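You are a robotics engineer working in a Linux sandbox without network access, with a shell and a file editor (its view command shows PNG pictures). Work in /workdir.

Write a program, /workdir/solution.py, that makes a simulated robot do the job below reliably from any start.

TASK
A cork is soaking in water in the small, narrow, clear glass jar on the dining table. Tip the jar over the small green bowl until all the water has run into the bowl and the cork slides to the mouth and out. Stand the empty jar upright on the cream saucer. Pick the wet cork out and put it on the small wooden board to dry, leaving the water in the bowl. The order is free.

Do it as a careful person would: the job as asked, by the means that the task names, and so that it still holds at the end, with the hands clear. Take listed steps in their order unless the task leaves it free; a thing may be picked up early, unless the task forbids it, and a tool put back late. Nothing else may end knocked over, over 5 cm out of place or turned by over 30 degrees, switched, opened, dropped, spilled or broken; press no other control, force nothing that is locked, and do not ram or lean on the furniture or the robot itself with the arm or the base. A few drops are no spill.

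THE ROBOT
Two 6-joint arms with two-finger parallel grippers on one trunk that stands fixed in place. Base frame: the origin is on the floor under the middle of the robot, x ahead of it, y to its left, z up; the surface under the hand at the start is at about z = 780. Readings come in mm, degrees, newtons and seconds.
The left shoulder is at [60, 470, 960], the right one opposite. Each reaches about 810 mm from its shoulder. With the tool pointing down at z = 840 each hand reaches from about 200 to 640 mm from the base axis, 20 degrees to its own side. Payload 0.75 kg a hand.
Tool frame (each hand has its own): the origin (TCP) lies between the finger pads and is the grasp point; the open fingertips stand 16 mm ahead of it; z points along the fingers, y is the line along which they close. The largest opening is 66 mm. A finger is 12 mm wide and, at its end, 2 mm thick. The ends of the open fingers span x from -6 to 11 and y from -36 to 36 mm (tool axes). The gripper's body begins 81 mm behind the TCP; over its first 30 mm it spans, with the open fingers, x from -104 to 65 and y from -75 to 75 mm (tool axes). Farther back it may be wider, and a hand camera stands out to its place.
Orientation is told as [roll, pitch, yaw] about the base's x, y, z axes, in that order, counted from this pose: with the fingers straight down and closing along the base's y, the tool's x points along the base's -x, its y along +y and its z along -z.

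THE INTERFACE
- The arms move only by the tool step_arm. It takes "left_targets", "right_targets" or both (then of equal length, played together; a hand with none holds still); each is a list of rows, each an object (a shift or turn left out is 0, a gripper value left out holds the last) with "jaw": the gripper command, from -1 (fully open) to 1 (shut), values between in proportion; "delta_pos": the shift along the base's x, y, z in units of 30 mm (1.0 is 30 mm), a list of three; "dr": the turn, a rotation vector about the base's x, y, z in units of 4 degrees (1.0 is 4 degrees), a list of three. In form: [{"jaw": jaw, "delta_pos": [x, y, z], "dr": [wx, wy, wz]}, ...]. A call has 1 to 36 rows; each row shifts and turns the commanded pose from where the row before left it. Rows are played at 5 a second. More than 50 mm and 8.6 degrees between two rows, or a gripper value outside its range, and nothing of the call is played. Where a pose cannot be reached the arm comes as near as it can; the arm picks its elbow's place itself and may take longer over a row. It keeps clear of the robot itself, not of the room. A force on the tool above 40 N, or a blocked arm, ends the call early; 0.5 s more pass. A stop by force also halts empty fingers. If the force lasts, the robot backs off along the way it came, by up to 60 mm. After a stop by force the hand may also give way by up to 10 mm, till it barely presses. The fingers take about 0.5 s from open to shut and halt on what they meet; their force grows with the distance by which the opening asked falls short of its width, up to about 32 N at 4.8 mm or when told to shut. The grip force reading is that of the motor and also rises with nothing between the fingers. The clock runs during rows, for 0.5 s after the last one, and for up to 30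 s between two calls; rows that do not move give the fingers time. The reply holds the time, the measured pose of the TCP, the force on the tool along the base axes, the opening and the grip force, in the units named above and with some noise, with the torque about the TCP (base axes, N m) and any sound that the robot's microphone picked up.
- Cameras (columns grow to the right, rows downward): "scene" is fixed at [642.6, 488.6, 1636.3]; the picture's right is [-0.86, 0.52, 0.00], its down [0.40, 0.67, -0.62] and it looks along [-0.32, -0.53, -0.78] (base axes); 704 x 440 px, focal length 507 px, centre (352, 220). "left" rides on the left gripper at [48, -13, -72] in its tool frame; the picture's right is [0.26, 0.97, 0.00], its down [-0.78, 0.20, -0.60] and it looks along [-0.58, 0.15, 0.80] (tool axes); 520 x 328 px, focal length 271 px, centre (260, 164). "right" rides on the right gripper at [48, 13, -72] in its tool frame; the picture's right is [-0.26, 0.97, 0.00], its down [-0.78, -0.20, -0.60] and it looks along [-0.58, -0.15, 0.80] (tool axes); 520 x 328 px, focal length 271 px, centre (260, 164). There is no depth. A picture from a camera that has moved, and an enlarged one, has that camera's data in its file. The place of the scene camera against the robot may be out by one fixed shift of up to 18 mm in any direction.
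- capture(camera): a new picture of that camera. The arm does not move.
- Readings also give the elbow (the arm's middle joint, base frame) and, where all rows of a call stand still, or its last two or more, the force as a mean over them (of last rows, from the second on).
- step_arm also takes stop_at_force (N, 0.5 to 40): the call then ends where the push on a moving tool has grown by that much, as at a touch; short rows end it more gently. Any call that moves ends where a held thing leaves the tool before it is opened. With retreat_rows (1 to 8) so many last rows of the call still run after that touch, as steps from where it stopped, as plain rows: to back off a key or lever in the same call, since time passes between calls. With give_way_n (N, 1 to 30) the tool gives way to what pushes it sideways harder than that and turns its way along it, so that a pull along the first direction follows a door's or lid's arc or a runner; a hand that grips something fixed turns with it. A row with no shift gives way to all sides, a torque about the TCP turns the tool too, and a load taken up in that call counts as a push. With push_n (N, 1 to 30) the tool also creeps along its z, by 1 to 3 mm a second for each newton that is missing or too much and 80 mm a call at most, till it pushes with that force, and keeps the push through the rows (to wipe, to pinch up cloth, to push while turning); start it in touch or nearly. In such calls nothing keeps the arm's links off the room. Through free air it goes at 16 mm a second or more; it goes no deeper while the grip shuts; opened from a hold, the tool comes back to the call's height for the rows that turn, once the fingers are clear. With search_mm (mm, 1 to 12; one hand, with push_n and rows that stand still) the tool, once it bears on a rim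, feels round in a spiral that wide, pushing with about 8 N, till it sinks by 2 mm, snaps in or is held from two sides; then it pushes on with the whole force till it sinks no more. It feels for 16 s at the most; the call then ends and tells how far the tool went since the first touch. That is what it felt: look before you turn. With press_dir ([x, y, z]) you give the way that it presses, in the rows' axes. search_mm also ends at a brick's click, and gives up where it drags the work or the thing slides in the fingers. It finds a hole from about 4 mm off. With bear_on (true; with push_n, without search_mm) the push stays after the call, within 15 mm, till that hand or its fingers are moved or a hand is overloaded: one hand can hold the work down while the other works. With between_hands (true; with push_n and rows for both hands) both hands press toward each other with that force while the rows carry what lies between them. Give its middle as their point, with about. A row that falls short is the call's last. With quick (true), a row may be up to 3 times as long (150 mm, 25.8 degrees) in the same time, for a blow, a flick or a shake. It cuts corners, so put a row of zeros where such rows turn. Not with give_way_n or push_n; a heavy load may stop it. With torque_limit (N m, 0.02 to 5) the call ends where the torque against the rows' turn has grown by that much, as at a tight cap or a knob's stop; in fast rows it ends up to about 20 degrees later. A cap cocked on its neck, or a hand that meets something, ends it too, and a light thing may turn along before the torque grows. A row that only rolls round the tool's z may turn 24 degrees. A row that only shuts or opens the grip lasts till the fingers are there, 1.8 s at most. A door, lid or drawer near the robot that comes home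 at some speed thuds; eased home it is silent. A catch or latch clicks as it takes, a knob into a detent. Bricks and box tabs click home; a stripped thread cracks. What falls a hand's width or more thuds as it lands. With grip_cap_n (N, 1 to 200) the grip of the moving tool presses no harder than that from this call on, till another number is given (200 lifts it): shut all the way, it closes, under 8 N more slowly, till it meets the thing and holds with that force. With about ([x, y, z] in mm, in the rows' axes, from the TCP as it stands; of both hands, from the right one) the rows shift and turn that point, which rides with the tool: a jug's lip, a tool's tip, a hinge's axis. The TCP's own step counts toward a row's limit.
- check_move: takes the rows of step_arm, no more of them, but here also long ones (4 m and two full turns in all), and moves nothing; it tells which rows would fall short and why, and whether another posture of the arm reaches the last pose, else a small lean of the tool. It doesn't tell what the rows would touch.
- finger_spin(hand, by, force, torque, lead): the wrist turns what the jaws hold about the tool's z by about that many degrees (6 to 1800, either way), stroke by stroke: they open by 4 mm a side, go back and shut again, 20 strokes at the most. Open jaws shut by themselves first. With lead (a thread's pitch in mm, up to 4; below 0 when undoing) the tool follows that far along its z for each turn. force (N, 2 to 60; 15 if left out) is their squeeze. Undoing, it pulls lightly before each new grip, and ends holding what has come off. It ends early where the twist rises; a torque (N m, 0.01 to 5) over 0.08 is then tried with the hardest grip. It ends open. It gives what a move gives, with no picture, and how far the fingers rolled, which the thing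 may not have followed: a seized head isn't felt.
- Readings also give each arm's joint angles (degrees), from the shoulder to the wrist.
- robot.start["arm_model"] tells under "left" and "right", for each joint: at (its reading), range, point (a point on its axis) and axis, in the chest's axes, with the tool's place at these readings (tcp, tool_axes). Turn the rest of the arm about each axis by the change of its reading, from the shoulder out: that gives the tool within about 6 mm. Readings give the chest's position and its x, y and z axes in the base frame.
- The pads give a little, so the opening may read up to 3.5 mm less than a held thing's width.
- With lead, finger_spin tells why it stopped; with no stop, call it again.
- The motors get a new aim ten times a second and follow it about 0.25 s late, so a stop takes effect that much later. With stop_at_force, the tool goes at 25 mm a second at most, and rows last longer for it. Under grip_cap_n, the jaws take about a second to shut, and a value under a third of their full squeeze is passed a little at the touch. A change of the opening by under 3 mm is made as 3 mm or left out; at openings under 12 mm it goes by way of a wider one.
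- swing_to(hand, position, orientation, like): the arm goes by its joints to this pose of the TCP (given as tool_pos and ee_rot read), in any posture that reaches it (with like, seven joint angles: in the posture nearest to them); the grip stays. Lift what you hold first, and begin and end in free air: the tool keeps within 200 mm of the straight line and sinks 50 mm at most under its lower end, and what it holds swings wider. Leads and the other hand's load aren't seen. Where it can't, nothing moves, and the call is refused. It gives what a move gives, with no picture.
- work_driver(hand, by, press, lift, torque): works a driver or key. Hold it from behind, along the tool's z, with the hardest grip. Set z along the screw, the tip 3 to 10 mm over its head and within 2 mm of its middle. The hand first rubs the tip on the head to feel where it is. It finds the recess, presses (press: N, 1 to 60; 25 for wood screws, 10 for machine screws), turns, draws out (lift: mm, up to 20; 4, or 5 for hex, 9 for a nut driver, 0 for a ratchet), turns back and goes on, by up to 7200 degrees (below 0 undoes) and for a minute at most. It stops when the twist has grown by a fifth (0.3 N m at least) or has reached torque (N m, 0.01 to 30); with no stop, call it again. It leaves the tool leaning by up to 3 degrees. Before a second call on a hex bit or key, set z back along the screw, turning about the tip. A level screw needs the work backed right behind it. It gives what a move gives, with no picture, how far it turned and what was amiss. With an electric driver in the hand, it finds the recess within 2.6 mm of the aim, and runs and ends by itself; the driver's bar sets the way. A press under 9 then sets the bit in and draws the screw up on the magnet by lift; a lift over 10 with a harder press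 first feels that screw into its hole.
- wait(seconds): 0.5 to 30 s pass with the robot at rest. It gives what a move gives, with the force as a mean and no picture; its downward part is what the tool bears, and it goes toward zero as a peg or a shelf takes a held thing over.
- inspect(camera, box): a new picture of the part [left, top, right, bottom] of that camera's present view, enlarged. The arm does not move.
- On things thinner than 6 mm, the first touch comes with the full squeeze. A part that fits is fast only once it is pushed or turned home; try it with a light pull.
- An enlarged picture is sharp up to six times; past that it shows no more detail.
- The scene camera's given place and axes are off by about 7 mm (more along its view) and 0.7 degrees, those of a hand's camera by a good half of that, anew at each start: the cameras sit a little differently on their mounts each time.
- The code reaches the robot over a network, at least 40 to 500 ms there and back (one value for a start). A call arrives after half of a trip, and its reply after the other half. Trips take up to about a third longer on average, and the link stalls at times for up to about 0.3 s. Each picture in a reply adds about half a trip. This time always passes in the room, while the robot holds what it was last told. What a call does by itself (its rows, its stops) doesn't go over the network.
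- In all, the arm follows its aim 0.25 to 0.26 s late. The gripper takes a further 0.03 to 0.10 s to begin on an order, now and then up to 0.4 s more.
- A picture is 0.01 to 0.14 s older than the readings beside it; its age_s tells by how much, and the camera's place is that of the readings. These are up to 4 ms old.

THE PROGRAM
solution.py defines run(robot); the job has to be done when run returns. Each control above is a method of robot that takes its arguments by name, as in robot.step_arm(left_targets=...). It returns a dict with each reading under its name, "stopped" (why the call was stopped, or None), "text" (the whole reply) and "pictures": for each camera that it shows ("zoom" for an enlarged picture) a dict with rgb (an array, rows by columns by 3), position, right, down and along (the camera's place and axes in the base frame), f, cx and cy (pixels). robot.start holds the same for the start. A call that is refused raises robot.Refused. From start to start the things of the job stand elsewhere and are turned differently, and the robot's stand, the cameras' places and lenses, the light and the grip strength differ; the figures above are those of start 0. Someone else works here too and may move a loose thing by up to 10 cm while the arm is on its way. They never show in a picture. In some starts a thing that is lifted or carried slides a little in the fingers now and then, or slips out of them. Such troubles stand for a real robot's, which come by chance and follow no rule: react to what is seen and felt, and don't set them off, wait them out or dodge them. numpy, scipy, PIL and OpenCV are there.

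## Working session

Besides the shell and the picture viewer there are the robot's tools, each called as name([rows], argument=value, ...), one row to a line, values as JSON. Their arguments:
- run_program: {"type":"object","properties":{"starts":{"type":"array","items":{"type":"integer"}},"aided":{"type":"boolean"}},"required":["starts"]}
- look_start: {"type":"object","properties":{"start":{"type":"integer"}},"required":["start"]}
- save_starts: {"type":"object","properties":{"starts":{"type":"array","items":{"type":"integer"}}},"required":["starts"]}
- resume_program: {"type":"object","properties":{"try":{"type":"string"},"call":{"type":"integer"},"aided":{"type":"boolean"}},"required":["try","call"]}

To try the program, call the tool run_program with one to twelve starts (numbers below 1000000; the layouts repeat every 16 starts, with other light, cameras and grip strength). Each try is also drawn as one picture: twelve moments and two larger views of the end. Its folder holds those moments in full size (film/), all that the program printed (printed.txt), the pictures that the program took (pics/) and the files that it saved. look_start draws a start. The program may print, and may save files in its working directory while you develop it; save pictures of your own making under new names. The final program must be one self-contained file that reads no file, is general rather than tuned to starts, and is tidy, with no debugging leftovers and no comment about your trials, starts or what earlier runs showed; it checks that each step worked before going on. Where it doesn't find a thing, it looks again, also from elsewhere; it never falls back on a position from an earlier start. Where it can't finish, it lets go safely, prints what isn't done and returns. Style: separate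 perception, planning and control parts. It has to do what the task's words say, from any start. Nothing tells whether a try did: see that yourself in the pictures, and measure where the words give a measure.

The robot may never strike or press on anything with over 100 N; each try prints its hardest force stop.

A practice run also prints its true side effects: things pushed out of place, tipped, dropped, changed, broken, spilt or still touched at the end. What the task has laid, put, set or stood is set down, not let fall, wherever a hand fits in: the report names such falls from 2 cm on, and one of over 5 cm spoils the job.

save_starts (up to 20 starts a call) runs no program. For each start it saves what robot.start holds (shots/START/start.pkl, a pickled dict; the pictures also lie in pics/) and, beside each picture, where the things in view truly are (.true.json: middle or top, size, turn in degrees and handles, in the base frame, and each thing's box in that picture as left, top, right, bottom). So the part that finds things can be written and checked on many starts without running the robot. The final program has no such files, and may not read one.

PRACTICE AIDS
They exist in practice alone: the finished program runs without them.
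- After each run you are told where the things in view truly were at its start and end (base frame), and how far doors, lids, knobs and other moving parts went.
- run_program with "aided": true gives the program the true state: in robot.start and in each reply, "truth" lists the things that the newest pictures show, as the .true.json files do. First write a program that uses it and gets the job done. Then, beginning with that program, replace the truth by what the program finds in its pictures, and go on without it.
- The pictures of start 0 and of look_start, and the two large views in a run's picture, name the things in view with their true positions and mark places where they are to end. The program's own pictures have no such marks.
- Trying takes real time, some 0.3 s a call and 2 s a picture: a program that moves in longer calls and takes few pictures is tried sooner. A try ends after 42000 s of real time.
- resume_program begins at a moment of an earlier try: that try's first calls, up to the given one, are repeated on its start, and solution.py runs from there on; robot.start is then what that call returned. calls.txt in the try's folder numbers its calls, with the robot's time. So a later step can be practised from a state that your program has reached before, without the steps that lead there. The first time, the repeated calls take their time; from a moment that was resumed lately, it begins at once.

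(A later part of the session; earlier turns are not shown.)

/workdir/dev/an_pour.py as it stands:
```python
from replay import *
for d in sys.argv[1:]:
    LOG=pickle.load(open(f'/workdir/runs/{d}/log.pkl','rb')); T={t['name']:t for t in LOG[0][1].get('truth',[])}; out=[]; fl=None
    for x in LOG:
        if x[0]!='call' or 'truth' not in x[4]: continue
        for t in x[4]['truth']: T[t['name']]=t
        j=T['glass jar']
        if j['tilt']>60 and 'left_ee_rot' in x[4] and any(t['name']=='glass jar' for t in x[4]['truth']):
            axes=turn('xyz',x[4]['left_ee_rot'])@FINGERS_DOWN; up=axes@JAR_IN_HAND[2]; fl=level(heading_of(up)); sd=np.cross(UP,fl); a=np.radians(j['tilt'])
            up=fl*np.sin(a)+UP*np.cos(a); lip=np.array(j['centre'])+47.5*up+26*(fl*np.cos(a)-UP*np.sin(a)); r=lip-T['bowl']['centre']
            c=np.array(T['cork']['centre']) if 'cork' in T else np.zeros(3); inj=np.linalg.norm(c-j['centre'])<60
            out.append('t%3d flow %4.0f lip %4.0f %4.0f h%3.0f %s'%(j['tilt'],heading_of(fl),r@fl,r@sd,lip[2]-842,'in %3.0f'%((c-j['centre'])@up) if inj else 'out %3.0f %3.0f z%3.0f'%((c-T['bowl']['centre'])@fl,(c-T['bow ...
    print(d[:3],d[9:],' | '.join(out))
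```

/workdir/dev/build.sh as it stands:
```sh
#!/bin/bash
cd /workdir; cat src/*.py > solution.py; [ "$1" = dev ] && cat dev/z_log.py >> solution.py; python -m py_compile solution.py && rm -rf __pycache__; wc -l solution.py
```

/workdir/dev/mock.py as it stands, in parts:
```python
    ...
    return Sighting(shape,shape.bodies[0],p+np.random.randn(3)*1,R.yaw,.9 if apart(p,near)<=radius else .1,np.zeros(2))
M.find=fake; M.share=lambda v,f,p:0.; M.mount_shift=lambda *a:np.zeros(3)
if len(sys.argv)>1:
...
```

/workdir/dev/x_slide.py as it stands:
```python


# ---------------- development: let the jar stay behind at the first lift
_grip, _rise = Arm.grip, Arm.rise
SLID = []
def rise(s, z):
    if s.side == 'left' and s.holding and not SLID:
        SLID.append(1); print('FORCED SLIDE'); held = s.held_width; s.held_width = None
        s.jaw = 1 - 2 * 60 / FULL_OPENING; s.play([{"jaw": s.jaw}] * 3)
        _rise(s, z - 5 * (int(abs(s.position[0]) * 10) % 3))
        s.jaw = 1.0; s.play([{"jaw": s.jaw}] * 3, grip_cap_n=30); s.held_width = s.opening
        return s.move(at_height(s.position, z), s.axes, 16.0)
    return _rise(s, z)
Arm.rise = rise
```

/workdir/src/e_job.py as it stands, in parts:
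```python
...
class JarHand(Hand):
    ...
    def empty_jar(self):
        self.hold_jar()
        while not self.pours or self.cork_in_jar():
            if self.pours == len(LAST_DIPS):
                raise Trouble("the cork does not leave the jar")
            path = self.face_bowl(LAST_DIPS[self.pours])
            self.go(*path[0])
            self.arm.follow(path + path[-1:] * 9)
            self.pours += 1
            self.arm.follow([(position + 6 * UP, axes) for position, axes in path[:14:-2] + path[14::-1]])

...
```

```bash
cd /workdir/dev; sed -i 's/^M.find=fake; /M.find=fake; SL=[25.0]*0; M.held_jar_slide=lambda v:SL.pop() if SL else 0.; /' mock.py; sed -i 's/path\[:14:-2\] + path\[14::-1\]/path[:14:-3] + path[14::-1]/' ../src/e_job.py; python t_plan3.py | grep -v "^    " ; python t_plan3.py | grep "^    " | head -22; timeout 300 python mock.py 2>&1 | tail -16
```

```text
0 [402. -70.] [ -68. -140.] [-73.4  -8.1] sw 20 bread 147 bowl 23 slack 11 zmax 142 | sw 20 bread 147 bowl 23 slack 11 zmax 142 0.11s
1 [418. -43.] [  -2. -163.] [-13.3 -31.5] sw 20 bread  85 bowl 23 slack 11 zmax 142 | sw 20 bread  85 bowl 23 slack 11 zmax 142 0.11s
2 [434. -22.] [ -36. -142.] [-52.6 -11.1] sw 20 bread 117 bowl 23 slack 11 zmax 142 | sw 20 bread 117 bowl 23 slack 11 zmax 142 0.12s
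3 [396. -33.] [ -74. -153.] [-82.6 -21.3] sw 20 bread 154 bowl 23 slack 11 zmax 142 | sw 20 bread 154 bowl 23 slack 11 zmax 142 0.07s
4 [401. -67.] [ -19. -137.] [-24.6  -5.1] sw 20 bread  98 bowl 23 slack 11 zmax 142 | sw 20 bread  98 bowl 23 slack 11 zmax 142 0.07s
5 [354. -65.] [ -66. -135.] [-63.2  -3. ] sw 20 bread 143 bowl 23 slack 11 zmax 142 | sw 20 bread 143 bowl 23 slack 11 zmax 142 0.07s
6 [404. -85.] [ -16. -155.] [-20.1 -23.1] sw 20 bread  96 bowl 23 slack 11 zmax 142 | sw 20 bread  96 bowl 23 slack 11 zmax 142 0.07s
7 [ 400. -109.] [ -70. -129.] [-71.   3.] sw 20 bread 147 bowl 23 slack 11 zmax 142 | sw 20 bread 147 bowl 23 slack 11 zmax 142 0.07s
8 [555. -90.] [  85. -160.] [ 58.7 -30.6] sw 20 bread   8 bowl 22 slack  7 zmax 142 | sw 20 bread  30 bowl 22 slack  5 zmax 178 0.06s
9 [504. -34.] [  84. -154.] [ -3.3 -55. ] sw 20 bread   2 bowl 23 slack 11 zmax 142 | sw 50 bread  37 bowl 23 slack  9 zmax 151 0.06s
10 [403. -65.] [ -67. -135.] [-73.1  -3.1] sw 20 bread 146 bowl 23 slack 11 zmax 142 | sw 20 bread 146 bowl 23 slack 11 zmax 142 0.07s
11 [510. -67.] [  40. -137.] [17.2 -7. ] sw 20 bread  42 bowl 23 slack 10 zmax 142 | sw 20 bread  42 bowl 23 slack 10 zmax 142 0.06s
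12 [ 514. -120.] [  44. -140.] [26.6 -9.2] sw 20 bread  44 bowl 22 slack  8 zmax 142 | sw 20 bread  44 bowl 22 slack  8 zmax 142 0.06s
13 [ 367. -140.] [-103. -160.] [-95.4 -28.2] sw 20 bread 182 bowl 23 slack 10 zmax 142 | sw 20 bread 182 bowl 23 slack 10 zmax 142 0.07s
14 [ 404. -142.] [ -66. -162.] [-64.5 -30. ] sw 20 bread 146 bowl 23 slack 10 zmax 142 | sw 20 bread 146 bowl 23 slack 10 zmax 142 0.07s
15 [ 446. -130.] [ -74. -150.] [-80.3 -18.2] sw 20 bread 154 bowl 23 slack 10 zmax 142 | sw 20 bread 154 bowl 23 slack 10 zmax 142 0.07s
    [-26.3 129.4 120. ] [ 47.3  35.4  85.5 109.4 -16.3  80.9] tilt 0 lip [ -3.4 116.9 150. ] r 117
    [-24.2 126.  120. ] [ 47.4  36.1  84.3 111.2 -16.5  64.1] tilt 12 lip [-43.1 100.4 143.8] r 109
    [-12.6 108.6 120. ] [ 47.8  39.7  77.5 120.1 -18.2  39.9] tilt 24 lip [-37.4  82.4 136.7] r 91
    [ -0.1  91.9 121.9] [ 48.   43.5  69.9 128.8 -20.5  15.8] tilt 37 lip [-22.7  60.5 130.8] r 65
    [ 12.7  75.  128.8] [ 48.2  47.5  60.9 137.6 -24.1  -8.6] tilt 48 lip [-14.9  46.5 129.3] r 49
    [ 26.7  55.3 170.7] [ 48.7  50.2  49.3 143.1 -29.1 -28.3] tilt 59 lip [ -3.7  30.8 163.8] r 31
    [ 34.7  42.4 178.2] [ 49.   54.   41.6 144.  -31.1 -37.6] tilt 66 lip [  3.5  20.7 166.8] r 21
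    [ 37.3  35.8 174.4] [ 49.4  55.7  40.  140.8 -29.8 -42. ] tilt 72 lip [  6.   17.2 158.6] r 18
    [ 36.9  32.6 167.8] [ 49.7  56.1  41.8 134.8 -27.2 -43.4] tilt 79 lip [  6.   17.4 147.9] r 18
    [ 35.7  29.3 160.7] [ 50.1  56.5  43.5 127.6 -25.  -43.6] tilt 86 lip [  6.   17.7 137.1] r 19
    [ 34.1  26.  153.1] [ 50.6  57.1  45.  119.1 -23.4 -42.5] tilt 92 lip [  6.   18.2 126.1] r 19
    [ 31.9  22.8 145.3] [ 51.   57.8  46.4 109.7 -22.4 -40.4] tilt 99 lip [  6.   18.9 115.4] r 20
    [ 29.3  19.6 137.8] [ 51.5  58.5  47.6  99.9 -22.1 -38. ] tilt 105 lip [  8.9   9.9 105.1] r 13
    [ 26.3  16.6 130.4] [ 52.   59.4  48.6  90.4 -22.4 -35.8] tilt 111 lip [ 8.6 10.8 95.3] r 14
    [ 23.9  12.7 131.9] [ 52.5  59.9  48.6  84.6 -23.2 -37.6] tilt 117 lip [ 9.3 10.9 95. ] r 14
    [ 21.3   8.9 136.4] [ 53.   60.   48.6  79.9 -24.2 -40.6] tilt 123 lip [10.1 11.2 98.4] r 15
    [ 18.7   5.5 139.6] [ 53.5  60.3  48.7  75.2 -25.3 -43.7] tilt 128 lip [ 10.8   1.6 100.9] r 11
    [ 16.    2.4 141.6] [ 53.9  60.7  48.8  70.7 -26.6 -46.8] tilt 133 lip [ 11.6   2.5 102.2] r 12
    [ 13.4  -0.2 142.3] [ 54.3  61.3  48.9  66.4 -28.1 -50.1] tilt 137 lip [ 12.7   3.8 102.8] r 13
    [-87.3  99.  120. ] [ 64.7  31.   93.6 110.7 -53.2 110.1] tilt 0 lip [-61.3  99.7 150. ] r 117
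    [-83.3  97.  120. ] [ 64.4  31.6  92.6 110.9 -53.1  94.4] tilt 12 lip [-86.9  65.4 143.8] r 109
    [-62.2  86.9 120. ] [ 62.6  34.6  87.1 112.1 -52.6  75.8] tilt 24 lip [-70.7  51.8 136.7] r 88
0 clock 124 calls 64 pics 21
1 clock 121 calls 61 pics 21
2 clock 123 calls 61 pics 21
3 clock 127 calls 63 pics 21
4 clock 126 calls 64 pics 21
5 clock 124 calls 64 pics 21
6 clock 121 calls 63 pics 21
7 clock 124 calls 63 pics 21
8 clock 130 calls 63 pics 21
9 clock 127 calls 61 pics 21
10 clock 123 calls 64 pics 21
11 clock 121 calls 61 pics 21
12 clock 127 calls 64 pics 21
13 clock 129 calls 64 pics 21
14 clock 123 calls 63 pics 21
15 clock 121 calls 62 pics 21
```

```bash
cd /workdir; sed -i "s/if s.side == 'left' and s.holding and not SLID:/if s.side == 'left' and s.holding and not SLID and int(s.robot.start['left_tool_pos'][0] * 10) % 3 == 0:/" dev/x_slide.py; dev/build.sh dev; cat dev/x_slide.py >> solution.py; python -m py_compile solution.py; rm -rf __pycache__
```

```text
1222 solution.py
```

run_program(starts=[433,436,437,439,440,441,442,443,444,445,446,447], aided=true)

```text
start 433: the program ran to its end; ended at 149 s after 83 calls; force stops 0; side effects: none; picture: runs/018_start433/film.png
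truly, at the start (base frame, mm): glass jar middle [420.0, 120.0, 828.0], turned -90.0 degrees; bowl middle [418.0, -43.0, 812.0], turned -122.0 degrees; saucer middle [420.0, 280.0, 789.0], turned -90.0 degrees; wooden board middle [420.0, -230.0, 791.0], turned -90.0 degrees
truly, at the end (base frame, mm): glass jar middle [420.0, 278.0, 833.0], turned -76.0 degrees; bowl middle [418.0, -43.0, 811.0], turned -121.0 degrees; saucer middle [420.0, 280.0, 789.0], turned -90.0 degrees; cork middle [419.0, -228.0, 813.0], turned -120.0 degrees; wooden board middle [419.0, -230.0, 791.0], turned -90.0 degrees

start 436: the program ran to its end; ended at 156 s after 87 calls; force stops 0; side effects: none; picture: runs/018_start436/film.png
truly, at the start (base frame, mm): glass jar middle [420.0, 70.0, 828.0], turned -90.0 degrees; bowl middle [401.0, -67.0, 812.0], turned 80.0 degrees; saucer middle [420.0, 230.0, 789.0], turned -90.0 degrees; wooden board middle [420.0, -280.0, 791.0], turned -90.0 degrees
truly, at the end (base frame, mm): glass jar middle [421.0, 235.0, 833.0], turned -76.0 degrees; bowl middle [401.0, -67.0, 811.0], turned 80.0 degrees; saucer middle [420.0, 230.0, 789.0], turned -90.0 degrees; cork middle [429.0, -275.0, 813.0], turned -134.0 degrees; wooden board middle [419.0, -280.0, 791.0], turned -90.0 degrees

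start 437: the program ran to its end; ended at 135 s after 79 calls; force stops 0; side effects: none; picture: runs/018_start437/film.png
truly, at the start (base frame, mm): glass jar middle [420.0, 70.0, 828.0], turned -90.0 degrees; bowl middle [354.0, -65.0, 812.0], turned -61.0 degrees; saucer middle [420.0, 230.0, 789.0], turned -90.0 degrees; wooden board middle [420.0, -280.0, 791.0], turned -90.0 degrees
truly, at the end (base frame, mm): glass jar middle [422.0, 230.0, 833.0], turned -80.0 degrees; bowl middle [354.0, -65.0, 811.0], turned -61.0 degrees; saucer middle [420.0, 230.0, 789.0], turned -90.0 degrees; cork middle [417.0, -278.0, 813.0], turned 85.0 degrees; wooden board middle [420.0, -280.0, 791.0], turned -90.0 degrees

start 439: the program ran to its end; ended at 203 s after 106 calls; force stops 1, the hardest at 40 N; side effects: none; picture: runs/018_start439/film.png
truly, at the start (base frame, mm): glass jar middle [470.0, 20.0, 828.0], turned -90.0 degrees; bowl middle [400.0, -109.0, 812.0], turned -3.0 degrees; saucer middle [470.0, 180.0, 789.0], turned -90.0 degrees; wooden board middle [470.0, -330.0, 791.0], turned -90.0 degrees
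truly, at the end (base frame, mm): glass jar middle [468.0, 182.0, 833.0], turned -80.0 degrees; bowl middle [400.0, -109.0, 811.0], turned -3.0 degrees; saucer middle [469.0, 180.0, 789.0], turned -90.0 degrees; cork middle [470.0, -319.0, 812.0], turned 22.0 degrees; wooden board middle [470.0, -330.0, 791.0], turned -90.0 degrees
#25 Trouble: the jar slid in the fingers.

start 440: the program ran to its end; ended at 202 s after 104 calls; force stops 0; side effects: none; picture: runs/018_start440/film.png
truly, at the start (base frame, mm): glass jar middle [470.0, 70.0, 828.0], turned -90.0 degrees; bowl middle [555.0, -90.0, 812.0], turned -13.0 degrees; saucer middle [470.0, 230.0, 789.0], turned -90.0 degrees; wooden board middle [470.0, -280.0, 791.0], turned -90.0 degrees
truly, at the end (base frame, mm): glass jar middle [482.0, 228.0, 833.0], turned -79.0 degrees; bowl middle [555.0, -90.0, 811.0], turned -13.0 degrees; saucer middle [471.0, 230.0, 789.0], turned -90.0 degrees; cork middle [477.0, -281.0, 813.0], turned 89.0 degrees; wooden board middle [470.0, -283.0, 791.0], turned -90.0 degrees
#25 Trouble: the jar slid in the fingers.

start 441: the program ran to its end; ended at 190 s after 109 calls; force stops 0; side effects: none; picture: runs/018_start441/film.png
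truly, at the start (base frame, mm): glass jar middle [420.0, 120.0, 828.0], turned -90.0 degrees; bowl middle [504.0, -34.0, 812.0], turned -136.0 degrees; saucer middle [420.0, 280.0, 789.0], turned -90.0 degrees; cork middle [420.0, 120.0, 813.0], turned -93.0 degrees; wooden board middle [420.0, -230.0, 791.0], turned -90.0 degrees
truly, at the end (base frame, mm): glass jar middle [424.0, 280.0, 833.0], turned -74.0 degrees; bowl middle [505.0, -41.0, 811.0], turned -130.0 degrees; saucer middle [420.0, 280.0, 789.0], turned -90.0 degrees; cork middle [419.0, -235.0, 813.0], turned 41.0 degrees; wooden board middle [419.0, -231.0, 791.0], turned -90.0 degrees
#63 Trouble: the right hand missed its grip.

start 442: the program ran to its end; ended at 165 s after 105 calls; force stops 0; side effects: none; picture: runs/018_start442/film.png
truly, at the start (base frame, mm): glass jar middle [470.0, 70.0, 828.0], turned -90.0 degrees; bowl middle [403.0, -65.0, 812.0], turned 29.0 degrees; saucer middle [470.0, 230.0, 789.0], turned -90.0 degrees; wooden board middle [470.0, -280.0, 791.0], turned -90.0 degrees
truly, at the end (base frame, mm): glass jar middle [467.0, 231.0, 833.0], turned -80.0 degrees; bowl middle [403.0, -65.0, 811.0], turned 29.0 degrees; saucer middle [471.0, 228.0, 789.0], turned -90.0 degrees; cork middle [471.0, -278.0, 813.0], turned 49.0 degrees; wooden board middle [469.0, -282.0, 791.0], turned -90.0 degrees
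#26 Trouble: the jar slid in the fingers.

start 443: the program ran to its end; ended at 206 s after 134 calls; force stops 0; side effects: none; picture: runs/018_start443/film.png
truly, at the start (base frame, mm): glass jar middle [470.0, 70.0, 828.0], turned -90.0 degrees; bowl middle [510.0, -67.0, 812.0], turned 81.0 degrees; saucer middle [470.0, 230.0, 789.0], turned -90.0 degrees; wooden board middle [470.0, -280.0, 791.0], turned -90.0 degrees
truly, at the end (base frame, mm): glass jar middle [471.0, 238.0, 833.0], turned -74.0 degrees; bowl middle [509.0, -70.0, 811.0], turned 84.0 degrees; saucer middle [471.0, 230.0, 789.0], turned -90.0 degrees; cork middle [466.0, -288.0, 821.0], turned 149.0 degrees; wooden board middle [470.0, -280.0, 791.0], turned -90.0 degrees
#27 Trouble: the jar slid in the fingers.
#87 Trouble: the right hand missed its grip.

start 444: the program ran to its end; ended at 230 s after 121 calls; force stops 2, the hardest at 40 N; side effects: none; picture: runs/018_start444/film.png
truly, at the start (base frame, mm): glass jar middle [470.0, 20.0, 828.0], turned -90.0 degrees; bowl middle [514.0, -120.0, 812.0], turned 63.0 degrees; saucer middle [470.0, 180.0, 789.0], turned -90.0 degrees; wooden board middle [470.0, -330.0, 791.0], turned -90.0 degrees
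truly, at the end (base frame, mm): glass jar middle [462.0, 173.0, 833.0], turned -81.0 degrees; bowl middle [514.0, -128.0, 811.0], turned 62.0 degrees; saucer middle [470.0, 180.0, 789.0], turned -90.0 degrees; cork middle [453.0, -379.0, 813.0], turned -49.0 degrees; wooden board middle [470.0, -331.0, 791.0], turned -90.0 degrees
#72 Trouble: the right hand missed its grip.

start 445: the program ran to its end; ended at 185 s after 110 calls; force stops 0; side effects: none; picture: runs/018_start445/film.png
truly, at the start (base frame, mm): glass jar middle [470.0, 20.0, 828.0], turned -90.0 degrees; bowl middle [367.0, -140.0, 812.0], turned 160.0 degrees; saucer middle [470.0, 180.0, 789.0], turned -90.0 degrees; wooden board middle [470.0, -330.0, 791.0], turned -90.0 degrees
truly, at the end (base frame, mm): glass jar middle [470.0, 186.0, 833.0], turned -78.0 degrees; bowl middle [367.0, -140.0, 811.0], turned 160.0 degrees; saucer middle [469.0, 181.0, 789.0], turned -90.0 degrees; cork middle [471.0, -330.0, 813.0], turned -8.0 degrees; wooden board middle [470.0, -330.0, 791.0], turned -90.0 degrees
#28 Trouble: the jar slid in the fingers.

start 446: the program ran to its end; ended at 138 s after 88 calls; force stops 0; side effects: none; picture: runs/018_start446/film.png
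truly, at the start (base frame, mm): glass jar middle [470.0, 20.0, 828.0], turned -90.0 degrees; bowl middle [404.0, -142.0, 811.0], turned 74.0 degrees; saucer middle [470.0, 180.0, 789.0], turned -90.0 degrees; wooden board middle [470.0, -330.0, 791.0], turned -90.0 degrees
truly, at the end (base frame, mm): glass jar middle [471.0, 186.0, 833.0], turned -76.0 degrees; bowl middle [404.0, -142.0, 811.0], turned 74.0 degrees; saucer middle [472.0, 179.0, 789.0], turned -90.0 degrees; cork middle [478.0, -326.0, 813.0], turned 75.0 degrees; wooden board middle [470.0, -330.0, 791.0], turned -90.0 degrees

start 447: the program ran to its end; ended at 128 s after 85 calls; force stops 0; side effects: none; picture: runs/018_start447/film.png
truly, at the start (base frame, mm): glass jar middle [520.0, 20.0, 828.0], turned -90.0 degrees; bowl middle [446.0, -130.0, 811.0], turned -119.0 degrees; saucer middle [520.0, 180.0, 789.0], turned -90.0 degrees; wooden board middle [520.0, -330.0, 791.0], turned -90.0 degrees
truly, at the end (base frame, mm): glass jar middle [530.0, 183.0, 833.0], turned -78.0 degrees; bowl middle [446.0, -130.0, 811.0], turned -119.0 degrees; saucer middle [521.0, 179.0, 789.0], turned -90.0 degrees; cork middle [518.0, -322.0, 813.0], turned 108.0 degrees; wooden board middle [521.0, -331.0, 791.0], turned -90.0 degrees
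```

```bash
cd /workdir/runs; grep -c "FORCED SLIDE" 018_*/log.txt | tr '\n' ' '; echo; for s in 439 444; do echo == $s; grep -B4 -A5 "TEXT" 018_start$s/log.txt | cut -c1-260; done; cd ../dev; python an_pour.py $(ls ../runs | grep -E "^018")
```

```text
018_start433/log.txt:0 018_start436/log.txt:0 018_start437/log.txt:0 018_start439/log.txt:0 018_start440/log.txt:1 018_start441/log.txt:0 018_start442/log.txt:1 018_start443/log.txt:1 018_start444/log.txt:0 018_start445/log.txt:1 018_start446/log.txt:0 018_start447/log.txt:0 
== 439
      true glass jar [464.  14. 829.] tilt 0 yaw -85.0
      true cork [464.  14. 811.] tilt 37 yaw -70.0
#19 l t=37.0 n=2 [472.7   0.4 866.3] err [ 0.3 -2.2 10.4] dq [ 0.1 -0.9  0.  -0.6  0.1  0.2] way ++---+ F [-5.2, 6.3, 7.8] w 46.1
#20 l t=38.5 n=2 [472.7   0.4 862.3] err [ 1.3 -3.  14.1] dq [ 0.1 -1.1 -0.1 -1.1 -0.   0.7] way ++---+ F [-1.5, 2.9, 7.5] w 46.1
   TEXT stopped in row 2 (left hand): the force on the tool passed its limit at 40 N (the readings are from after the stop); the commanded pose is now the measured one ['stopped in row 2 (left hand): the force on the tool passed its limit at 40 N (the readings
      true glass jar [465.  14. 831.] tilt 0 yaw -85.0
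      true cork [465.  14. 813.] tilt 36 yaw -75.0
#22 jaw 46.1 33.1 [473.8, -2.1, 878.4]
#22 l t=41.7 n=1 [472.7   0.4 876.4] err [ 1.1 -2.5  2. ] dq [ 0.1  0.2  0.2 -5.4 -0.1  5.5] way +--+-- F [-0.8, 0.5, 1.3] w 46.1
      true glass jar [465.  15. 828.] tilt 0 yaw -86.0
== 444
      true cork [ 503. -132.  797.] tilt 90 yaw -126.0
#20 jaw 46.8 32.4 [529.7, -132.1, 925.9]
#21 jaw 46.8 33.1 [529.6, -132.1, 925.4]
#21 l t=51.7 n=66 [ 530.4 -132.6  927.8] err [-0.8  0.5 -2.4] dq [ 0.1 -0.   0.1  1.1 -0.2 -0.5] way +++--- F [-0.2, 2.5, 3.9] w 46.8
   TEXT stopped in row 21 (left hand): the force on the tool passed its limit at 40 N (the readings are from after the stop); the commanded pose is now the measured one ['stopped in row 21 (left hand): the force on the tool passed its limit at 40 N (the readin
      true glass jar [561. -88. 910.] tilt 68 yaw -135.0
#22 jaw 46.8 33.3 [555.6, -92.6, 915.2]
#23 jaw 46.8 32.8 [555.8, -92.6, 915.0]
   TEXT stopped in row 6 (left hand): the force on the tool passed its limit at 40 N (the readings are from after the stop); the commanded pose is now the measured one ['stopped in row 6 (left hand): the force on the tool passed its limit at 40 N (the readings
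      true glass jar [563. -88. 923.] tilt 66 yaw -129.0
#24 jaw 46.8 32.8 [557.2, -91.6, 929.3]
#25 jaw 46.8 32.7 [557.2, -91.6, 929.3]
      true glass jar [525. -42. 910.] tilt 39 yaw -114.0
#26 jaw 46.8 32.5 [523.9, -44.9, 920.9]
018 433 t105 flow -169 lip  -17    9 h 34 in -12 | t141 flow  153 lip  -22   11 h 46 out -11   6 z796
018 436 t102 flow -174 lip  -15   -7 h 34 in  -3 | t139 flow  148 lip  -13   -5 h 43 out   0  -9 z798
018 437 t103 flow -176 lip  -11    1 h 33 in  -9 | t140 flow  145 lip  -13    7 h 44 out -10  -7 z797
018 439 t103 flow -177 lip   -8   -1 h 40 in  -8 | t140 flow  144 lip   -9   15 h 57 out  -2   3 z797
018 440 t 95 flow -160 lip  -12   -6 h 51 in  -6 | t133 flow  158 lip  -11   -1 h 41 out  -8  -1 z799
018 441 t102 flow -133 lip  -20    8 h 43 in  -2 | t135 flow -172 lip  -19   -0 h 47 out   0  15 z798
018 442 t104 flow -172 lip  -13   -5 h 34 in   0 | t141 flow  149 lip  -10    4 h 46 out  -3  -4 z799
018 443 t101 flow -165 lip  -17    1 h 32 in  -7 | t136 flow  156 lip  -18   -4 h 38 out   9   7 z798
018 444 t 90 flow -156 lip   -3    6 h 42 in  -8 | t139 flow  159 lip  -11   14 h 42 out   6  15 z797 | t139 flow  159 lip  -11   14 h 42 out   6  15 z797 | t 68 flow -145 lip   -3    0 h 62 out  16   4 z797 | t 68 flow -145 lip   -3    0 h 62 out  16   4 z797 | t 66 flow -145 lip   -5    2 h 77 out  16   4 z797 | t 66 flow -145 lip   -5    2 h 77 out  16   4 z797
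018 445 t101 flow -180 lip   -5   -6 h 33 in  -3 | t137 flow  142 lip   -6   -3 h 39 out -12  -9 z797
018 446 t 98 flow -175 lip  -14    2 h 34 in  -2 | t133 flow  145 lip  -13   -6 h 30 out -11   5 z799
018 447 t101 flow -172 lip  -13    3 h 36 in -11 | t135 flow  148 lip  -14    1 h 42 out  -7  -6 z797
```

```bash
cd /workdir/runs; for s in 441 443 444; do echo == $s; awk '/^#[0-9]+ r /{f++} f>2' 018_start$s/log.txt | cut -c1-150 | sed -E 's/dq \[[^]]*\] way [-+0]+ //' | grep -v "find board" | head -75; done
```

```text
== 441
#45 r t=87.8 n=6 [ 432.3 -117.   971. ] err [-0.1 -0.7 -6.9] F [-12.0, -11.4, -2.6] w 65.9
#46   find bowl 0.55 b0 [500.9 -28.2 788.1] yaw 113 lean [-0.  0.] moved [-6.1 18.   7.1] 0.08s
#47 r t=89.9 n=3 [453.8 -75.4 913.1] err [-1.4 -0.7 -0.7] F [-14.0, -13.7, 0.4] w 65.9
#48   find bowl 0.60 b0 [504.4 -31.7 786.5] yaw 9 lean [-0.  -0.1] moved [ 3.5 -3.5 -1.6] 0.11s
#49   find cork 0.95 b0 [506.4 -43.2 790.9] yaw 46 lean [ 0. -0.] moved [  2.  -11.5   4.9] 0.72s
#50 r t=93.1 n=2 [474.4 -74.6 889. ] err [-1.6  2.1  0. ] F [-17.2, -14.8, -1.4] w 65.9
#51   find cork 0.96 b0 [505.2 -44.5 790.3] yaw 226 lean [ 0. -0.] moved [-1.2 -1.3  4.3] 0.58s
#52 jaw 40.0 0.1 [473.8, -72.0, 888.9]
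#53 r t=97.0 n=2 [494.3 -54.9 842. ] err [-2.6 -2.7 -1.4] F [-16.8, -14.6, 1.3] w 40.0
#54   find cork 0.94 b0 [504.2 -45.7 788.8] yaw 226 lean [ 0. -0.] moved [-1.  -1.2  2.8] 0.25s
#55 r t=98.6 n=1 [496.9 -52.6 839.4] err [1.9 0.5 1.2] F [-18.7, -17.9, 0.5] w 40.0
#56 r t=100.0 n=2 [499.5 -50.1 825.9] err [ 0.4  0.3 -0.4] F [-13.3, -10.8, 2.9] w 40.0
#57 r t=101.3 n=2 [500.3 -49.4 821.9] err [ 0.9  0.7 -0.6] F [-17.0, -14.8, 3.2] w 40.0
#58 r t=102.6 n=2 [501.1 -48.6 817.9] err [1.8 1.3 2.3] F [-6.8, -6.2, 3.3] w 39.8
      true cork [517. -33. 799.] tilt 90 yaw -53.0
#59 r t=103.9 n=2 [501.9 -47.9 813.9] err [0.1 1.6 0.6] F [-11.6, -10.7, 4.2] w 39.8
      true cork [513. -35. 798.] tilt 90 yaw -21.0
#60 jaw 29.0 0.0 [502.3, -46.7, 812.2]
      true cork [516. -20. 802.] tilt 109 yaw -14.0
#61 r t=106.7 n=2 [502.6 -47.1 809.9] err [0.9 0.9 0.8] F [-15.9, -14.4, 4.4] w 28.8
      true bowl [504. -36. 812.] tilt 1 yaw -135.0
      true cork [515. -24. 801.] tilt 103 yaw -14.0
#62 r t=108.0 n=2 [503.4 -46.4 805.9] err [1.3 1.1 1.3] F [-18.4, -16.8, 3.6] w 28.8
      true cork [512. -21. 798.] tilt 90 yaw 31.0
#63 jaw 0.0 25.9 [505.2, -45.4, 806.8]
Trouble: the right hand missed its grip.
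      true bowl [505. -41. 811.] tilt 0 yaw -130.0
      true cork [520. -27. 798.] tilt 90 yaw 42.0
#64 jaw 40.0 0.1 [505.5, -44.4, 807.8]
#65 r t=114.4 n=5 [496.9 -52.7 866.2] err [ 0.8  1.3 -6.2] F [19.6, 19.7, -3.5] w 40.0
#66 r t=116.6 n=6 [490.9 -57.9 951. ] err [2.3 0.7 1.5] F [1.4, 2.3, -7.1] w 40.0
#67 jaw 65.9 0.2 [493.5, -56.9, 954.4]
#68 r t=121.6 n=9 [ 376.3 -256.3  971. ] err [ 0.6 -1.6  9.4] F [13.0, 9.8, -0.4] w 65.9
#70   find cork 0.23 b0 [ 456.5 -232.2  801. ] yaw 13 lean [0. 0.] moved [38.3 -2.9 -0. ] 0.79s
#71 r t=125.7 n=6 [ 423.3 -111.6  971. ] err [-3.3 -0.8 -6.7] F [-8.0, -9.2, -0.5] w 65.9
#72   find bowl 0.64 b0 [506.4 -35.6 785.7] yaw 19 lean [-0. -0.] moved [ 2.  -3.9  4.7] 0.13s
#73 r t=127.6 n=3 [458.6 -82.1 910.7] err [-0.6  0.4 -0.5] F [-13.0, -13.2, 0.1] w 65.9
#74   find bowl 0.59 b0 [504.7 -36.4 784.8] yaw 28 lean [-0. -0.] moved [-1.7 -0.8 -0.9] 0.14s
#75   find cork 0.98 b0 [515.  -24.9 797.4] yaw 133 lean [-0.  0.] moved [10.3 11.5 11.4] 0.85s
#76 r t=133.7 n=16 [498.4 -65.1 889. ] err [-1.9 -0.8 -2.3] F [-10.5, -9.9, 0.8] w 65.9
#77   find cork 0.98 b0 [518.2 -21.6 790. ] yaw 132 lean [-0.  0.] moved [3.2 3.3 4. ] 0.63s
#78 jaw 39.0 0.0 [497.9, -65.0, 887.5]
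#79 r t=138.8 n=2 [502.8 -36.6 842. ] err [0.2 0.6 0.1] F [-13.3, -13.3, 2.3] w 39.0
#80   find cork 0.96 b0 [518.6 -23.4 790. ] yaw 312 lean [ 0. -0.] moved [ 0.3 -1.9  4. ] 0.26s
#81 r t=140.7 n=2 [509.3 -31.6 826.7] err [-1.3  0.2 -1.1] F [-15.5, -15.5, 2.3] w 39.0
#82 r t=142.0 n=2 [510.4 -30.5 822.7] err [-1.8  0.  -0.7] F [-16.3, -15.0, 2.7] w 39.0
#83 r t=143.3 n=2 [511.5 -29.4 818.7] err [-2.1 -0.6  0.2] F [-16.4, -15.3, 2.3] w 39.0
#84 r t=144.7 n=2 [512.3 -28.7 815.8] err [-1.6 -0.1 -1.2] F [-17.5, -16.8, 3.3] w 39.0
#85 jaw 29.4 0.1 [511.2, -28.5, 814.8]
#86 r t=147.7 n=2 [513.4 -27.6 811.8] err [-2.1 -1.  -0.3] F [-15.6, -15.2, 3.5] w 29.4
#87 r t=149.0 n=2 [514.4 -26.7 808.3] err [-0.9  0.4  0.4] F [-17.6, -17.8, 1.9] w 29.4
#88 jaw 21.8 12.7 [513.9, -25.1, 808.8]
      true cork [520. -26. 868.] tilt 91 yaw 42.0
#89 r t=152.6 n=5 [513.3 -25.6 886. ] err [ 1.6  1.7 -6.8] F [-0.8, -1.3, -8.9] w 21.8
      true cork [ 434. -314.  875.] tilt 90 yaw 42.0
#90 r t=158.5 n=21 [ 438.7 -308.2  881. ] err [-8.3 -6.6  5.4] F [-3.8, 0.3, 2.1] w 21.8
      true cork [ 418. -236.  875.] tilt 91 yaw 42.0
#92 r t=160.5 n=3 [ 414.3 -234.9  883.4] err [ 0.4 -0.3  3.5] F [-10.9, -7.5, 0.4] w 21.8
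      true cork [ 417. -237.  831.] tilt 91 yaw 42.0
#93 r t=162.7 n=6 [ 414.3 -234.9  841.8] err [-1.1 -0.4  0.6] F [1.4, 0.1, 5.6] w 21.8
      true cork [ 416. -236.  826.] tilt 91 yaw 42.0
#94 r t=164.0 n=2 [ 414.3 -234.9  837.8] err [-2.2  0.2 -0.2] F [2.6, 1.5, 6.7] w 21.8
      true cork [ 416. -236.  823.] tilt 91 yaw 42.0
#95 r t=165.3 n=2 [ 414.3 -234.9  833.8] err [-1.5  0.4  0.7] F [-6.7, -4.8, 4.0] w 21.8
      true cork [ 416. -235.  819.] tilt 91 yaw 42.0
#96 r t=166.7 n=2 [ 414.3 -234.9  829.8] err [-1.3  0.8  0.7] F [1.9, 2.1, 6.3] w 21.8
      true cork [ 416. -236.  815.] tilt 91 yaw 42.0
#97 r t=168.0 n=2 [ 414.3 -234.9  825.8] err [-2.1  0.4  0.4] F [1.8, 2.4, 6.6] w 21.8
      true cork [ 417. -236.  812.] tilt 90 yaw 41.0
#98 r t=169.3 n=2 [ 414.3 -234.9  821.8] err [-0.7 -0.1  1.5] F [-8.4, -4.5, 5.8] w 21.6
#99 r t=170.6 n=2 [ 414.3 -234.9  817.8] err [0.9 1.2 4.8] F [-6.1, -3.1, 10.2] w 21.6
#100 r t=171.8 n=1 [ 414.3 -234.9  822.6] err [ 0.5  0.8 -0.1] F [-7.1, -4.4, 1.5] w 21.6
#101 jaw 39.2 0.1 [415.9, -233.0, 825.1]
      true cork [ 419. -235.  813.] tilt 90 yaw 41.0
#102 r t=176.1 n=5 [ 403.9 -244.7  881.9] err [0.7 2.7 2.4] F [9.9, 7.0, -5.6] w 39.7
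== 443
#68 r t=110.7 n=7 [ 438.5 -126.8  971. ] err [-1.   2.7 -1. ] F [-12.7, -12.7, -3.8] w 66.0
#69   find bowl 0.78 b0 [517.7 -69.9 777.4] yaw 12 lean [0. 0.] moved [10.8 -5.1 -3.6] 0.13s
#70 r t=112.8 n=3 [ 478.1 -104.5  902.4] err [-3.6 -0.2 -1.7] F [-15.8, -11.7, -0.1] w 66.0
#71   find bowl 0.72 b0 [512.4 -65.4 778.3] yaw 46 lean [0. 0.] moved [-5.3  4.5  0.9] 0.10s
#72   find cork 0.91 b0 [501.3 -73.5 784.1] yaw 177 lean [ 0. -0.] moved [-11.1  -8.1  -1.9] 1.00s
#73 r t=117.7 n=9 [472.  -83.3 889. ] err [ 2.6 -0.3 -0.9] F [-15.9, -16.7, -1.8] w 66.0
#74   find cork 0.88 b0 [499.9 -72.3 787.3] yaw 176 lean [ 0. -0.] moved [-1.4  1.2  1.3] 0.63s
#75 jaw 40.0 0.1 [474.6, -83.3, 888.1]
#76 r t=121.3 n=2 [493.3 -78.2 842. ] err [-2.5 -0.3 -0.2] F [-15.4, -13.3, 2.5] w 40.0
#77   find cork 0.84 b0 [497.4 -70.6 785.8] yaw 176 lean [0. 0.] moved [-2.5  1.6 -0.2] 0.24s
#78 r t=122.8 n=1 [493.4 -75.2 839.4] err [ 0.2 -0.9 -0. ] F [-15.8, -13.1, 2.6] w 40.0
#79 r t=124.1 n=2 [494.9 -73.9 827. ] err [ 0.4 -1.2 -1. ] F [-16.6, -16.3, 1.8] w 40.0
#80 r t=125.3 n=2 [495.4 -73.4 823. ] err [ 0.6 -1.2 -0.8] F [-12.5, -11.4, 2.8] w 40.0
#81 r t=126.6 n=2 [495.8 -73.  819. ] err [ 0.1 -0.7 -0.4] F [-15.4, -14.3, 3.7] w 40.0
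      true cork [509. -73. 798.] tilt 86 yaw 101.0
#82 r t=127.8 n=2 [496.2 -72.6 815.6] err [ 0.3 -0.6  0.7] F [-12.3, -12.5, 3.7] w 39.8
      true cork [517. -69. 798.] tilt 89 yaw 127.0
#83 jaw 28.8 0.1 [497.2, -72.1, 814.7]
      true cork [521. -72. 797.] tilt 91 yaw 99.0
#84 r t=130.6 n=2 [496.7 -72.2 811.6] err [-0.2 -0.5  0.2] F [4.3, 3.6, 4.7] w 28.8
#85 r t=131.8 n=2 [497.2 -71.8 807.6] err [-0.3 -0.6 -0.9] F [-15.8, -14.2, 3.2] w 28.8
   TEXT stopped in row 1 (right hand): the held thing left the tool; the commanded pose is now the measured one ['stopped in row 1 (right hand): the h
      true cork [526. -64. 799.] tilt 94 yaw 145.0
#86 jaw 0.8 0.4 [498.3, -70.4, 806.7]
      true bowl [512. -66. 811.] tilt 0 yaw 82.0
#87 jaw 0.8 0.1 [498.1, -70.6, 806.7]
Trouble: the right hand missed its grip.
      true bowl [509. -70. 811.] tilt 0 yaw 84.0
      true cork [521. -60. 805.] tilt 1 yaw 152.0
#88 jaw 39.8 0.1 [497.9, -70.6, 806.8]
#89 r t=138.5 n=5 [492.5 -75.5 866.2] err [6.8 5.4 3.2] F [15.9, 12.9, -3.1] w 39.8
#90 r t=140.6 n=6 [491.9 -76.8 951. ] err [ 6.4  7.2 14.2] F [-2.8, -3.0, -8.4] w 39.8
#91 jaw 66.0 0.1 [498.3, -69.3, 967.5]
#92 r t=146.5 n=10 [ 422.7 -309.8  971. ] err [ 2.8  3.7 16.4] F [14.5, 7.7, 0.4] w 66.0
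#94   find cork 0.11 b1 [ 409.3 -255.6  801. ] yaw 2 lean [-0. -0.] moved [-63.9  32.5   0. ] 0.86s
#95 r t=150.4 n=7 [ 443.5 -127.   971. ] err [ 0.1 -2.2 -3.4] F [-14.4, -12.7, -4.1] w 66.0
#96   find bowl 0.75 b0 [515.9 -72.9 776.6] yaw 11 lean [0. 0.] moved [ 3.5 -7.6 -4.4] 0.13s
#97 r t=152.2 n=3 [ 476.3 -107.5  901.6] err [-2.5 -0.2 -0.1] F [-15.3, -11.5, 0.0] w 66.0
#98   find bowl 0.78 b0 [512.3 -70.6 777.2] yaw 5 lean [0.  0.1] moved [-3.6  2.3  0.6] 0.14s
#99   find cork 0.86 b1 [531.4 -55.6 773.5] yaw -13 lean [0. 0.] moved [ 19.1  15.  -12.5] 0.89s
#100 r t=155.0 n=2 [484.7 -96.7 905. ] err [ 0.5 -0.2 -3.1] F [17.0, 16.3, 0.1] w 66.0
#101   find cork 0.85 b1 [529.6 -55.6 774.2] yaw -2 lean [0. 0.] moved [ -1.8   0.  -11.8] 0.53s
#102 jaw 38.8 0.1 [485.5, -97.4, 902.3]
#103 r t=159.6 n=2 [508.5 -74.3 858. ] err [ 0.3 -1.7  1.5] F [-15.4, -14.5, 1.5] w 38.8
#104   find cork 0.82 b1 [526.7 -55.3 775.2] yaw 24 lean [0. 0.] moved [ -2.9   0.3 -10.8] 0.09s
#105 r t=161.0 n=1 [508.9 -71.1 857.4] err [-0.1  1.3 -0.2] F [-16.3, -16.1, 0.8] w 38.8
#106 r t=162.6 n=4 [516.6 -64.2 825.6] err [-1.9 -0.5  0.2] F [-15.9, -14.7, 3.0] w 38.8
#107 r t=163.9 n=2 [517.6 -63.4 821.6] err [-1.7 -0.5 -0.6] F [-16.2, -14.4, 2.2] w 38.8
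#108 r t=165.1 n=2 [518.6 -62.5 817.6] err [-1.8 -0.5 -0.2] F [-16.3, -15.4, 2.8] w 38.8
#109 r t=166.4 n=2 [519.2 -61.9 814.7] err [-1.5 -0.   0.3] F [-15.5, -14.8, 3.4] w 38.8
#110 jaw 29.2 0.0 [518.3, -60.6, 814.9]
#111 r t=169.1 n=2 [520.2 -61.  810.7] err [-1.   1.1  0.3] F [-18.6, -14.8, 1.2] w 29.2
#112 r t=170.3 n=2 [521.2 -60.2 806.7] err [-1.8  0.4  0.6] F [-16.9, -14.3, 3.2] w 29.2
      true cork [524. -62. 805.] tilt 2 yaw 150.0
#113 jaw 21.8 13.9 [520.8, -59.4, 807.6]
      true cork [525. -61. 878.] tilt 2 yaw 150.0
#114 r t=173.7 n=5 [520.8 -59.4 886. ] err [ 1.7  0.9 -5.8] F [-1.1, -1.9, -7.5] w 21.8
      true cork [ 391. -356.  887.] tilt 2 yaw 149.0
#115 r t=179.7 n=23 [ 395.6 -355.3  881. ] err [-6.8  0.2  8.7] F [-1.8, 1.5, 3.2] w 21.8
      true cork [ 468. -287.  880.] tilt 2 yaw 149.0
#117 r t=182.0 n=4 [ 464.6 -285.5  886.7] err [ 1.   0.6 -3.6] F [-12.9, -6.7, -0.9] w 21.8
      true cork [ 465. -289.  839.] tilt 1 yaw 149.0
#118 r t=183.8 n=5 [ 464.6 -285.5  840.6] err [-2.4 -0.8  1.8] F [2.4, 0.7, 6.8] w 21.8
      true cork [ 465. -289.  835.] tilt 1 yaw 149.0
#119 r t=185.1 n=2 [ 464.6 -285.5  836.6] err [-2.6 -0.3  1.5] F [2.9, 1.7, 5.9] w 21.8
      true cork [ 465. -289.  831.] tilt 1 yaw 149.0
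#120 r t=186.3 n=2 [ 464.6 -285.5  832.6] err [-2.2 -0.1  1.8] F [-8.7, -3.4, 4.1] w 21.8
      true cork [ 467. -289.  829.] tilt 1 yaw 149.0
#121 r t=187.6 n=2 [ 464.6 -285.5  828.6] err [-0.6  0.2  3.2] F [-4.2, -1.9, 4.4] w 21.8
      true cork [ 465. -289.  823.] tilt 1 yaw 149.0
#122 r t=188.9 n=2 [ 464.6 -285.5  824.6] err [-2.3 -0.4  2.4] F [3.8, 0.2, 5.8] w 21.8
      true cork [ 466. -288.  821.] tilt 1 yaw 149.0
#123 r t=190.1 n=2 [ 464.6 -285.5  820.6] err [-2.2  0.7  3.6] F [-9.8, -4.3, 5.9] w 22.0
#124 r t=191.4 n=2 [ 464.6 -285.5  816.6] err [-0.3  1.1  6.7] F [-6.9, -1.8, 11.0] w 22.0
#125 r t=192.4 n=1 [ 464.6 -285.5  823.3] err [-0.7  1.   0.5] F [-6.7, -2.4, 1.8] w 22.0
== 444
#53 r t=116.5 n=7 [ 479.1 -167.5  971. ] err [ 0.2  1.5 -6.4] F [-16.9, -13.3, -5.4] w 65.9
#54   find bowl 0.74 b0 [ 525.9 -134.8  779.6] yaw 152 lean [-0.  0.] moved [ 4.6  2.3 -1.4] 0.11s
#55 r t=119.0 n=3 [ 499.5 -153.8  904.6] err [-2.2  0.6  1.3] F [4.0, 3.5, 5.5] w 65.9
#56   find bowl 0.63 b0 [ 521.6 -128.   777.5] yaw -7 lean [0. 0.] moved [-4.4  6.8 -2.1] 0.11s
#57   find cork 0.99 b0 [ 512.  -140.8  780.4] yaw 330 lean [ 0. -0.] moved [ -9.5 -12.7  -5.6] 0.70s
#58 r t=125.2 n=12 [ 497.1 -132.2  889. ] err [ 0.9 -0.4 -3.1] F [-19.7, -16.3, -3.6] w 65.9
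#59   find cork 0.97 b0 [ 510.9 -138.   782.6] yaw 147 lean [0. 0.] moved [-1.1  2.8 -3.4] 0.52s
#60 jaw 40.0 0.1 [498.1, -132.3, 885.9]
#61 r t=129.3 n=2 [ 510.9 -138.   842. ] err [-2.6 -1.8 -0.2] F [-18.6, -13.5, 0.1] w 40.0
#62   find cork 1.00 b0 [ 506.1 -134.9  779.7] yaw 147 lean [0. 0.] moved [-4.8  3.1 -6.3] 0.24s
#63 r t=131.3 n=1 [ 506.8 -134.8  838.8] err [ 0.6 -1.  -1.9] F [-12.7, -10.5, 0.6] w 40.0
#64 r t=132.7 n=2 [ 506.8 -134.8  827.2] err [ 0.3 -0.   1.9] F [-1.8, -1.1, 4.0] w 40.0
#65 r t=134.1 n=2 [ 506.8 -134.8  823.2] err [0.3 0.8 3.2] F [4.7, 2.5, 5.6] w 40.0
#66 r t=135.6 n=2 [ 506.8 -134.8  819.2] err [0.1 1.1 1.2] F [2.9, 1.5, 5.4] w 40.0
#67 r t=137.1 n=2 [ 506.8 -134.8  815.2] err [-0.2  0.8  2.4] F [4.6, 4.0, 5.2] w 40.0
      true cork [ 504. -136.  798.] tilt 90 yaw -128.0
#68 r t=138.5 n=2 [ 506.8 -134.8  812.9] err [-1.   0.9  2.1] F [-4.4, -4.5, 4.6] w 40.0
      true cork [ 519. -141.  799.] tilt 82 yaw -75.0
#69 jaw 28.8 0.0 [504.7, -134.5, 810.4]
      true cork [ 518. -137.  798.] tilt 90 yaw 97.0
#70 r t=141.6 n=2 [ 506.8 -134.8  809.7] err [-1.1  1.5  0.7] F [4.5, 2.9, 4.6] w 28.8
#71 r t=143.1 n=2 [ 506.8 -134.8  806.5] err [-1.   1.8  2.2] F [4.0, 2.1, 5.1] w 28.8
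      true bowl [ 515. -122.  811.] tilt 0 yaw 63.0
      true cork [ 526. -132.  797.] tilt 90 yaw 119.0
#72 jaw 0.0 23.6 [504.9, -133.0, 805.3]
Trouble: the right hand missed its grip.
      true bowl [ 513. -127.  812.] tilt 0 yaw 62.0
      true cork [ 530. -130.  800.] tilt 101 yaw -49.0
#73 jaw 40.0 0.1 [504.8, -133.0, 804.5]
      true cork [ 527. -132.  798.] tilt 90 yaw -43.0
#74 r t=149.4 n=5 [ 505.1 -133.2  864.5] err [ 0.  2. -1.] F [-2.3, -1.1, -9.0] w 40.0
#75 r t=151.7 n=6 [ 497.1 -137.2  951. ] err [1.1 1.4 1.3] F [-0.9, 0.4, -7.6] w 40.0
#76 jaw 65.9 0.1 [498.2, -135.6, 957.9]
#77 r t=157.6 n=9 [ 420.5 -364.   971. ] err [ 3.  -1.  12.5] F [15.0, 4.3, 2.5] w 65.9
#79   find cork 0.48 b2 [ 532.1 -359.6  801. ] yaw -3 lean [-0.  0.] moved [58.9 -2.4  0. ] 0.77s
#80 r t=163.0 n=8 [ 471.8 -164.9  971. ] err [-3.3  1.8 -7.8] F [-17.5, -13.0, -6.5] w 65.9
#81   find bowl 0.79 b0 [ 526.5 -140.6  780.1] yaw -11 lean [ 0. -0.] moved [  4.9 -12.6  -0.9] 0.14s
#82 r t=165.3 n=3 [ 499.9 -159.4  905.1] err [-3.5 -0.5 -1.1] F [-17.6, -11.2, -1.1] w 65.9
#83   find bowl 0.63 b0 [ 520.5 -135.4  777.5] yaw -8 lean [0.1 0. ] moved [-6.   5.2 -2.6] 0.10s
#84   find cork 0.94 b0 [ 536.3 -137.9  782.3] yaw 231 lean [-0. -0.] moved [15.9 -2.5 -3.7] 0.83s
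#85 r t=168.8 n=3 [ 516.7 -157.6  889. ] err [ 0.5 -0.6 -0.5] F [-16.6, -11.2, 0.3] w 65.9
#86   find cork 0.92 b0 [ 534.4 -136.8  780.5] yaw 231 lean [-0.  0.] moved [-1.9  1.1 -5.5] 0.48s
#87 jaw 39.2 0.1 [519.3, -157.6, 889.1]
#88 r t=174.6 n=2 [ 532.  -138.5  842. ] err [ 2.2  0.1 -1.2] F [-23.1, -15.7, -1.1] w 39.2
#89   find cork 0.68 b0 [ 535.1 -128.4  779.9] yaw 51 lean [ 0. -0.] moved [ 0.7  8.4 -6.1] 0.29s
#90 r t=176.8 n=1 [ 530.5 -132.   837.9] err [-2.2 -0.4 -3.5] F [24.3, 16.9, -3.1] w 39.2
#91 r t=178.1 n=1 [ 531.  -131.7  831.7] err [-1.   0.2  0.7] F [8.3, 5.3, 4.2] w 39.2
#92 r t=179.3 n=1 [ 531.4 -131.4  827.2] err [0.3 1.3 3.1] F [-18.8, -14.0, 1.7] w 39.2
#93 r t=180.7 n=2 [ 531.7 -131.1  823.2] err [0.5 1.5 3.4] F [-13.6, -8.9, 2.8] w 39.2
#94 r t=182.2 n=2 [ 532.1 -130.9  819.2] err [1.  1.8 4.1] F [-8.5, -6.3, 2.8] w 39.2
#95 r t=183.7 n=2 [ 532.4 -130.6  815.2] err [1.  1.4 4.7] F [-10.0, -7.0, 3.0] w 39.2
      true cork [ 522. -129.  797.] tilt 91 yaw -40.0
#96 r t=185.1 n=2 [ 532.8 -130.4  811.2] err [1.2 1.7 5.5] F [-9.0, -4.9, 3.9] w 38.9
      true cork [ 525. -137.  797.] tilt 88 yaw -48.0
#97 jaw 28.1 0.0 [534.9, -128.3, 815.8]
      true cork [ 528. -140.  798.] tilt 90 yaw -49.0
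#98 r t=188.7 n=2 [ 533.1 -130.2  807.2] err [2.1 2.2 6.4] F [-3.3, -2.6, 3.6] w 28.1
#99 r t=190.2 n=2 [ 533.5 -129.9  803.2] err [2.  2.  6.7] F [1.1, 1.1, 5.1] w 28.1
      true cork [ 526. -137.  797.] tilt 91 yaw -57.0
#100 r t=191.6 n=2 [ 533.7 -129.8  800.6] err [2.2 2.  7.7] F [1.8, 1.3, 4.9] w 28.1
      true cork [ 527. -141.  797.] tilt 89 yaw -46.0
#101 jaw 22.0 13.4 [535.8, -128.4, 806.1]
      true cork [ 526. -141.  875.] tilt 89 yaw -44.0
#102 r t=195.5 n=5 [ 534.9 -129.1  886. ] err [ 1.3  0.9 -1.2] F [-0.5, 0.3, -7.8] w 22.0
      true cork [ 423. -430.  883.] tilt 92 yaw -42.0
#103 r t=201.2 n=20 [ 419.6 -419.   881. ] err [ 9.3 -2.5 13.1] F [13.4, 2.9, -3.8] w 22.0
      true cork [ 457. -378.  880.] tilt 91 yaw -43.0
#105 r t=203.6 n=3 [ 464.9 -370.2  891.1] err [-0.1  1.1  0.2] F [-14.0, -4.2, -1.8] w 22.0
      true cork [ 456. -381.  829.] tilt 90 yaw -46.0
#106 r t=205.8 n=6 [ 464.9 -370.2  839.1] err [-2.   0.   0.9] F [3.4, 1.6, 5.8] w 22.0
      true cork [ 456. -381.  825.] tilt 90 yaw -46.0
#107 r t=207.3 n=2 [ 464.9 -370.2  835.1] err [-1.8  0.1  0.8] F [2.6, 1.0, 5.8] w 22.0
      true cork [ 456. -381.  822.] tilt 90 yaw -46.0
#108 r t=208.7 n=2 [ 464.9 -370.2  831.1] err [-1.3  0.1  1.8] F [3.1, 0.4, 7.0] w 22.0
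      true cork [ 456. -382.  816.] tilt 90 yaw -46.0
```

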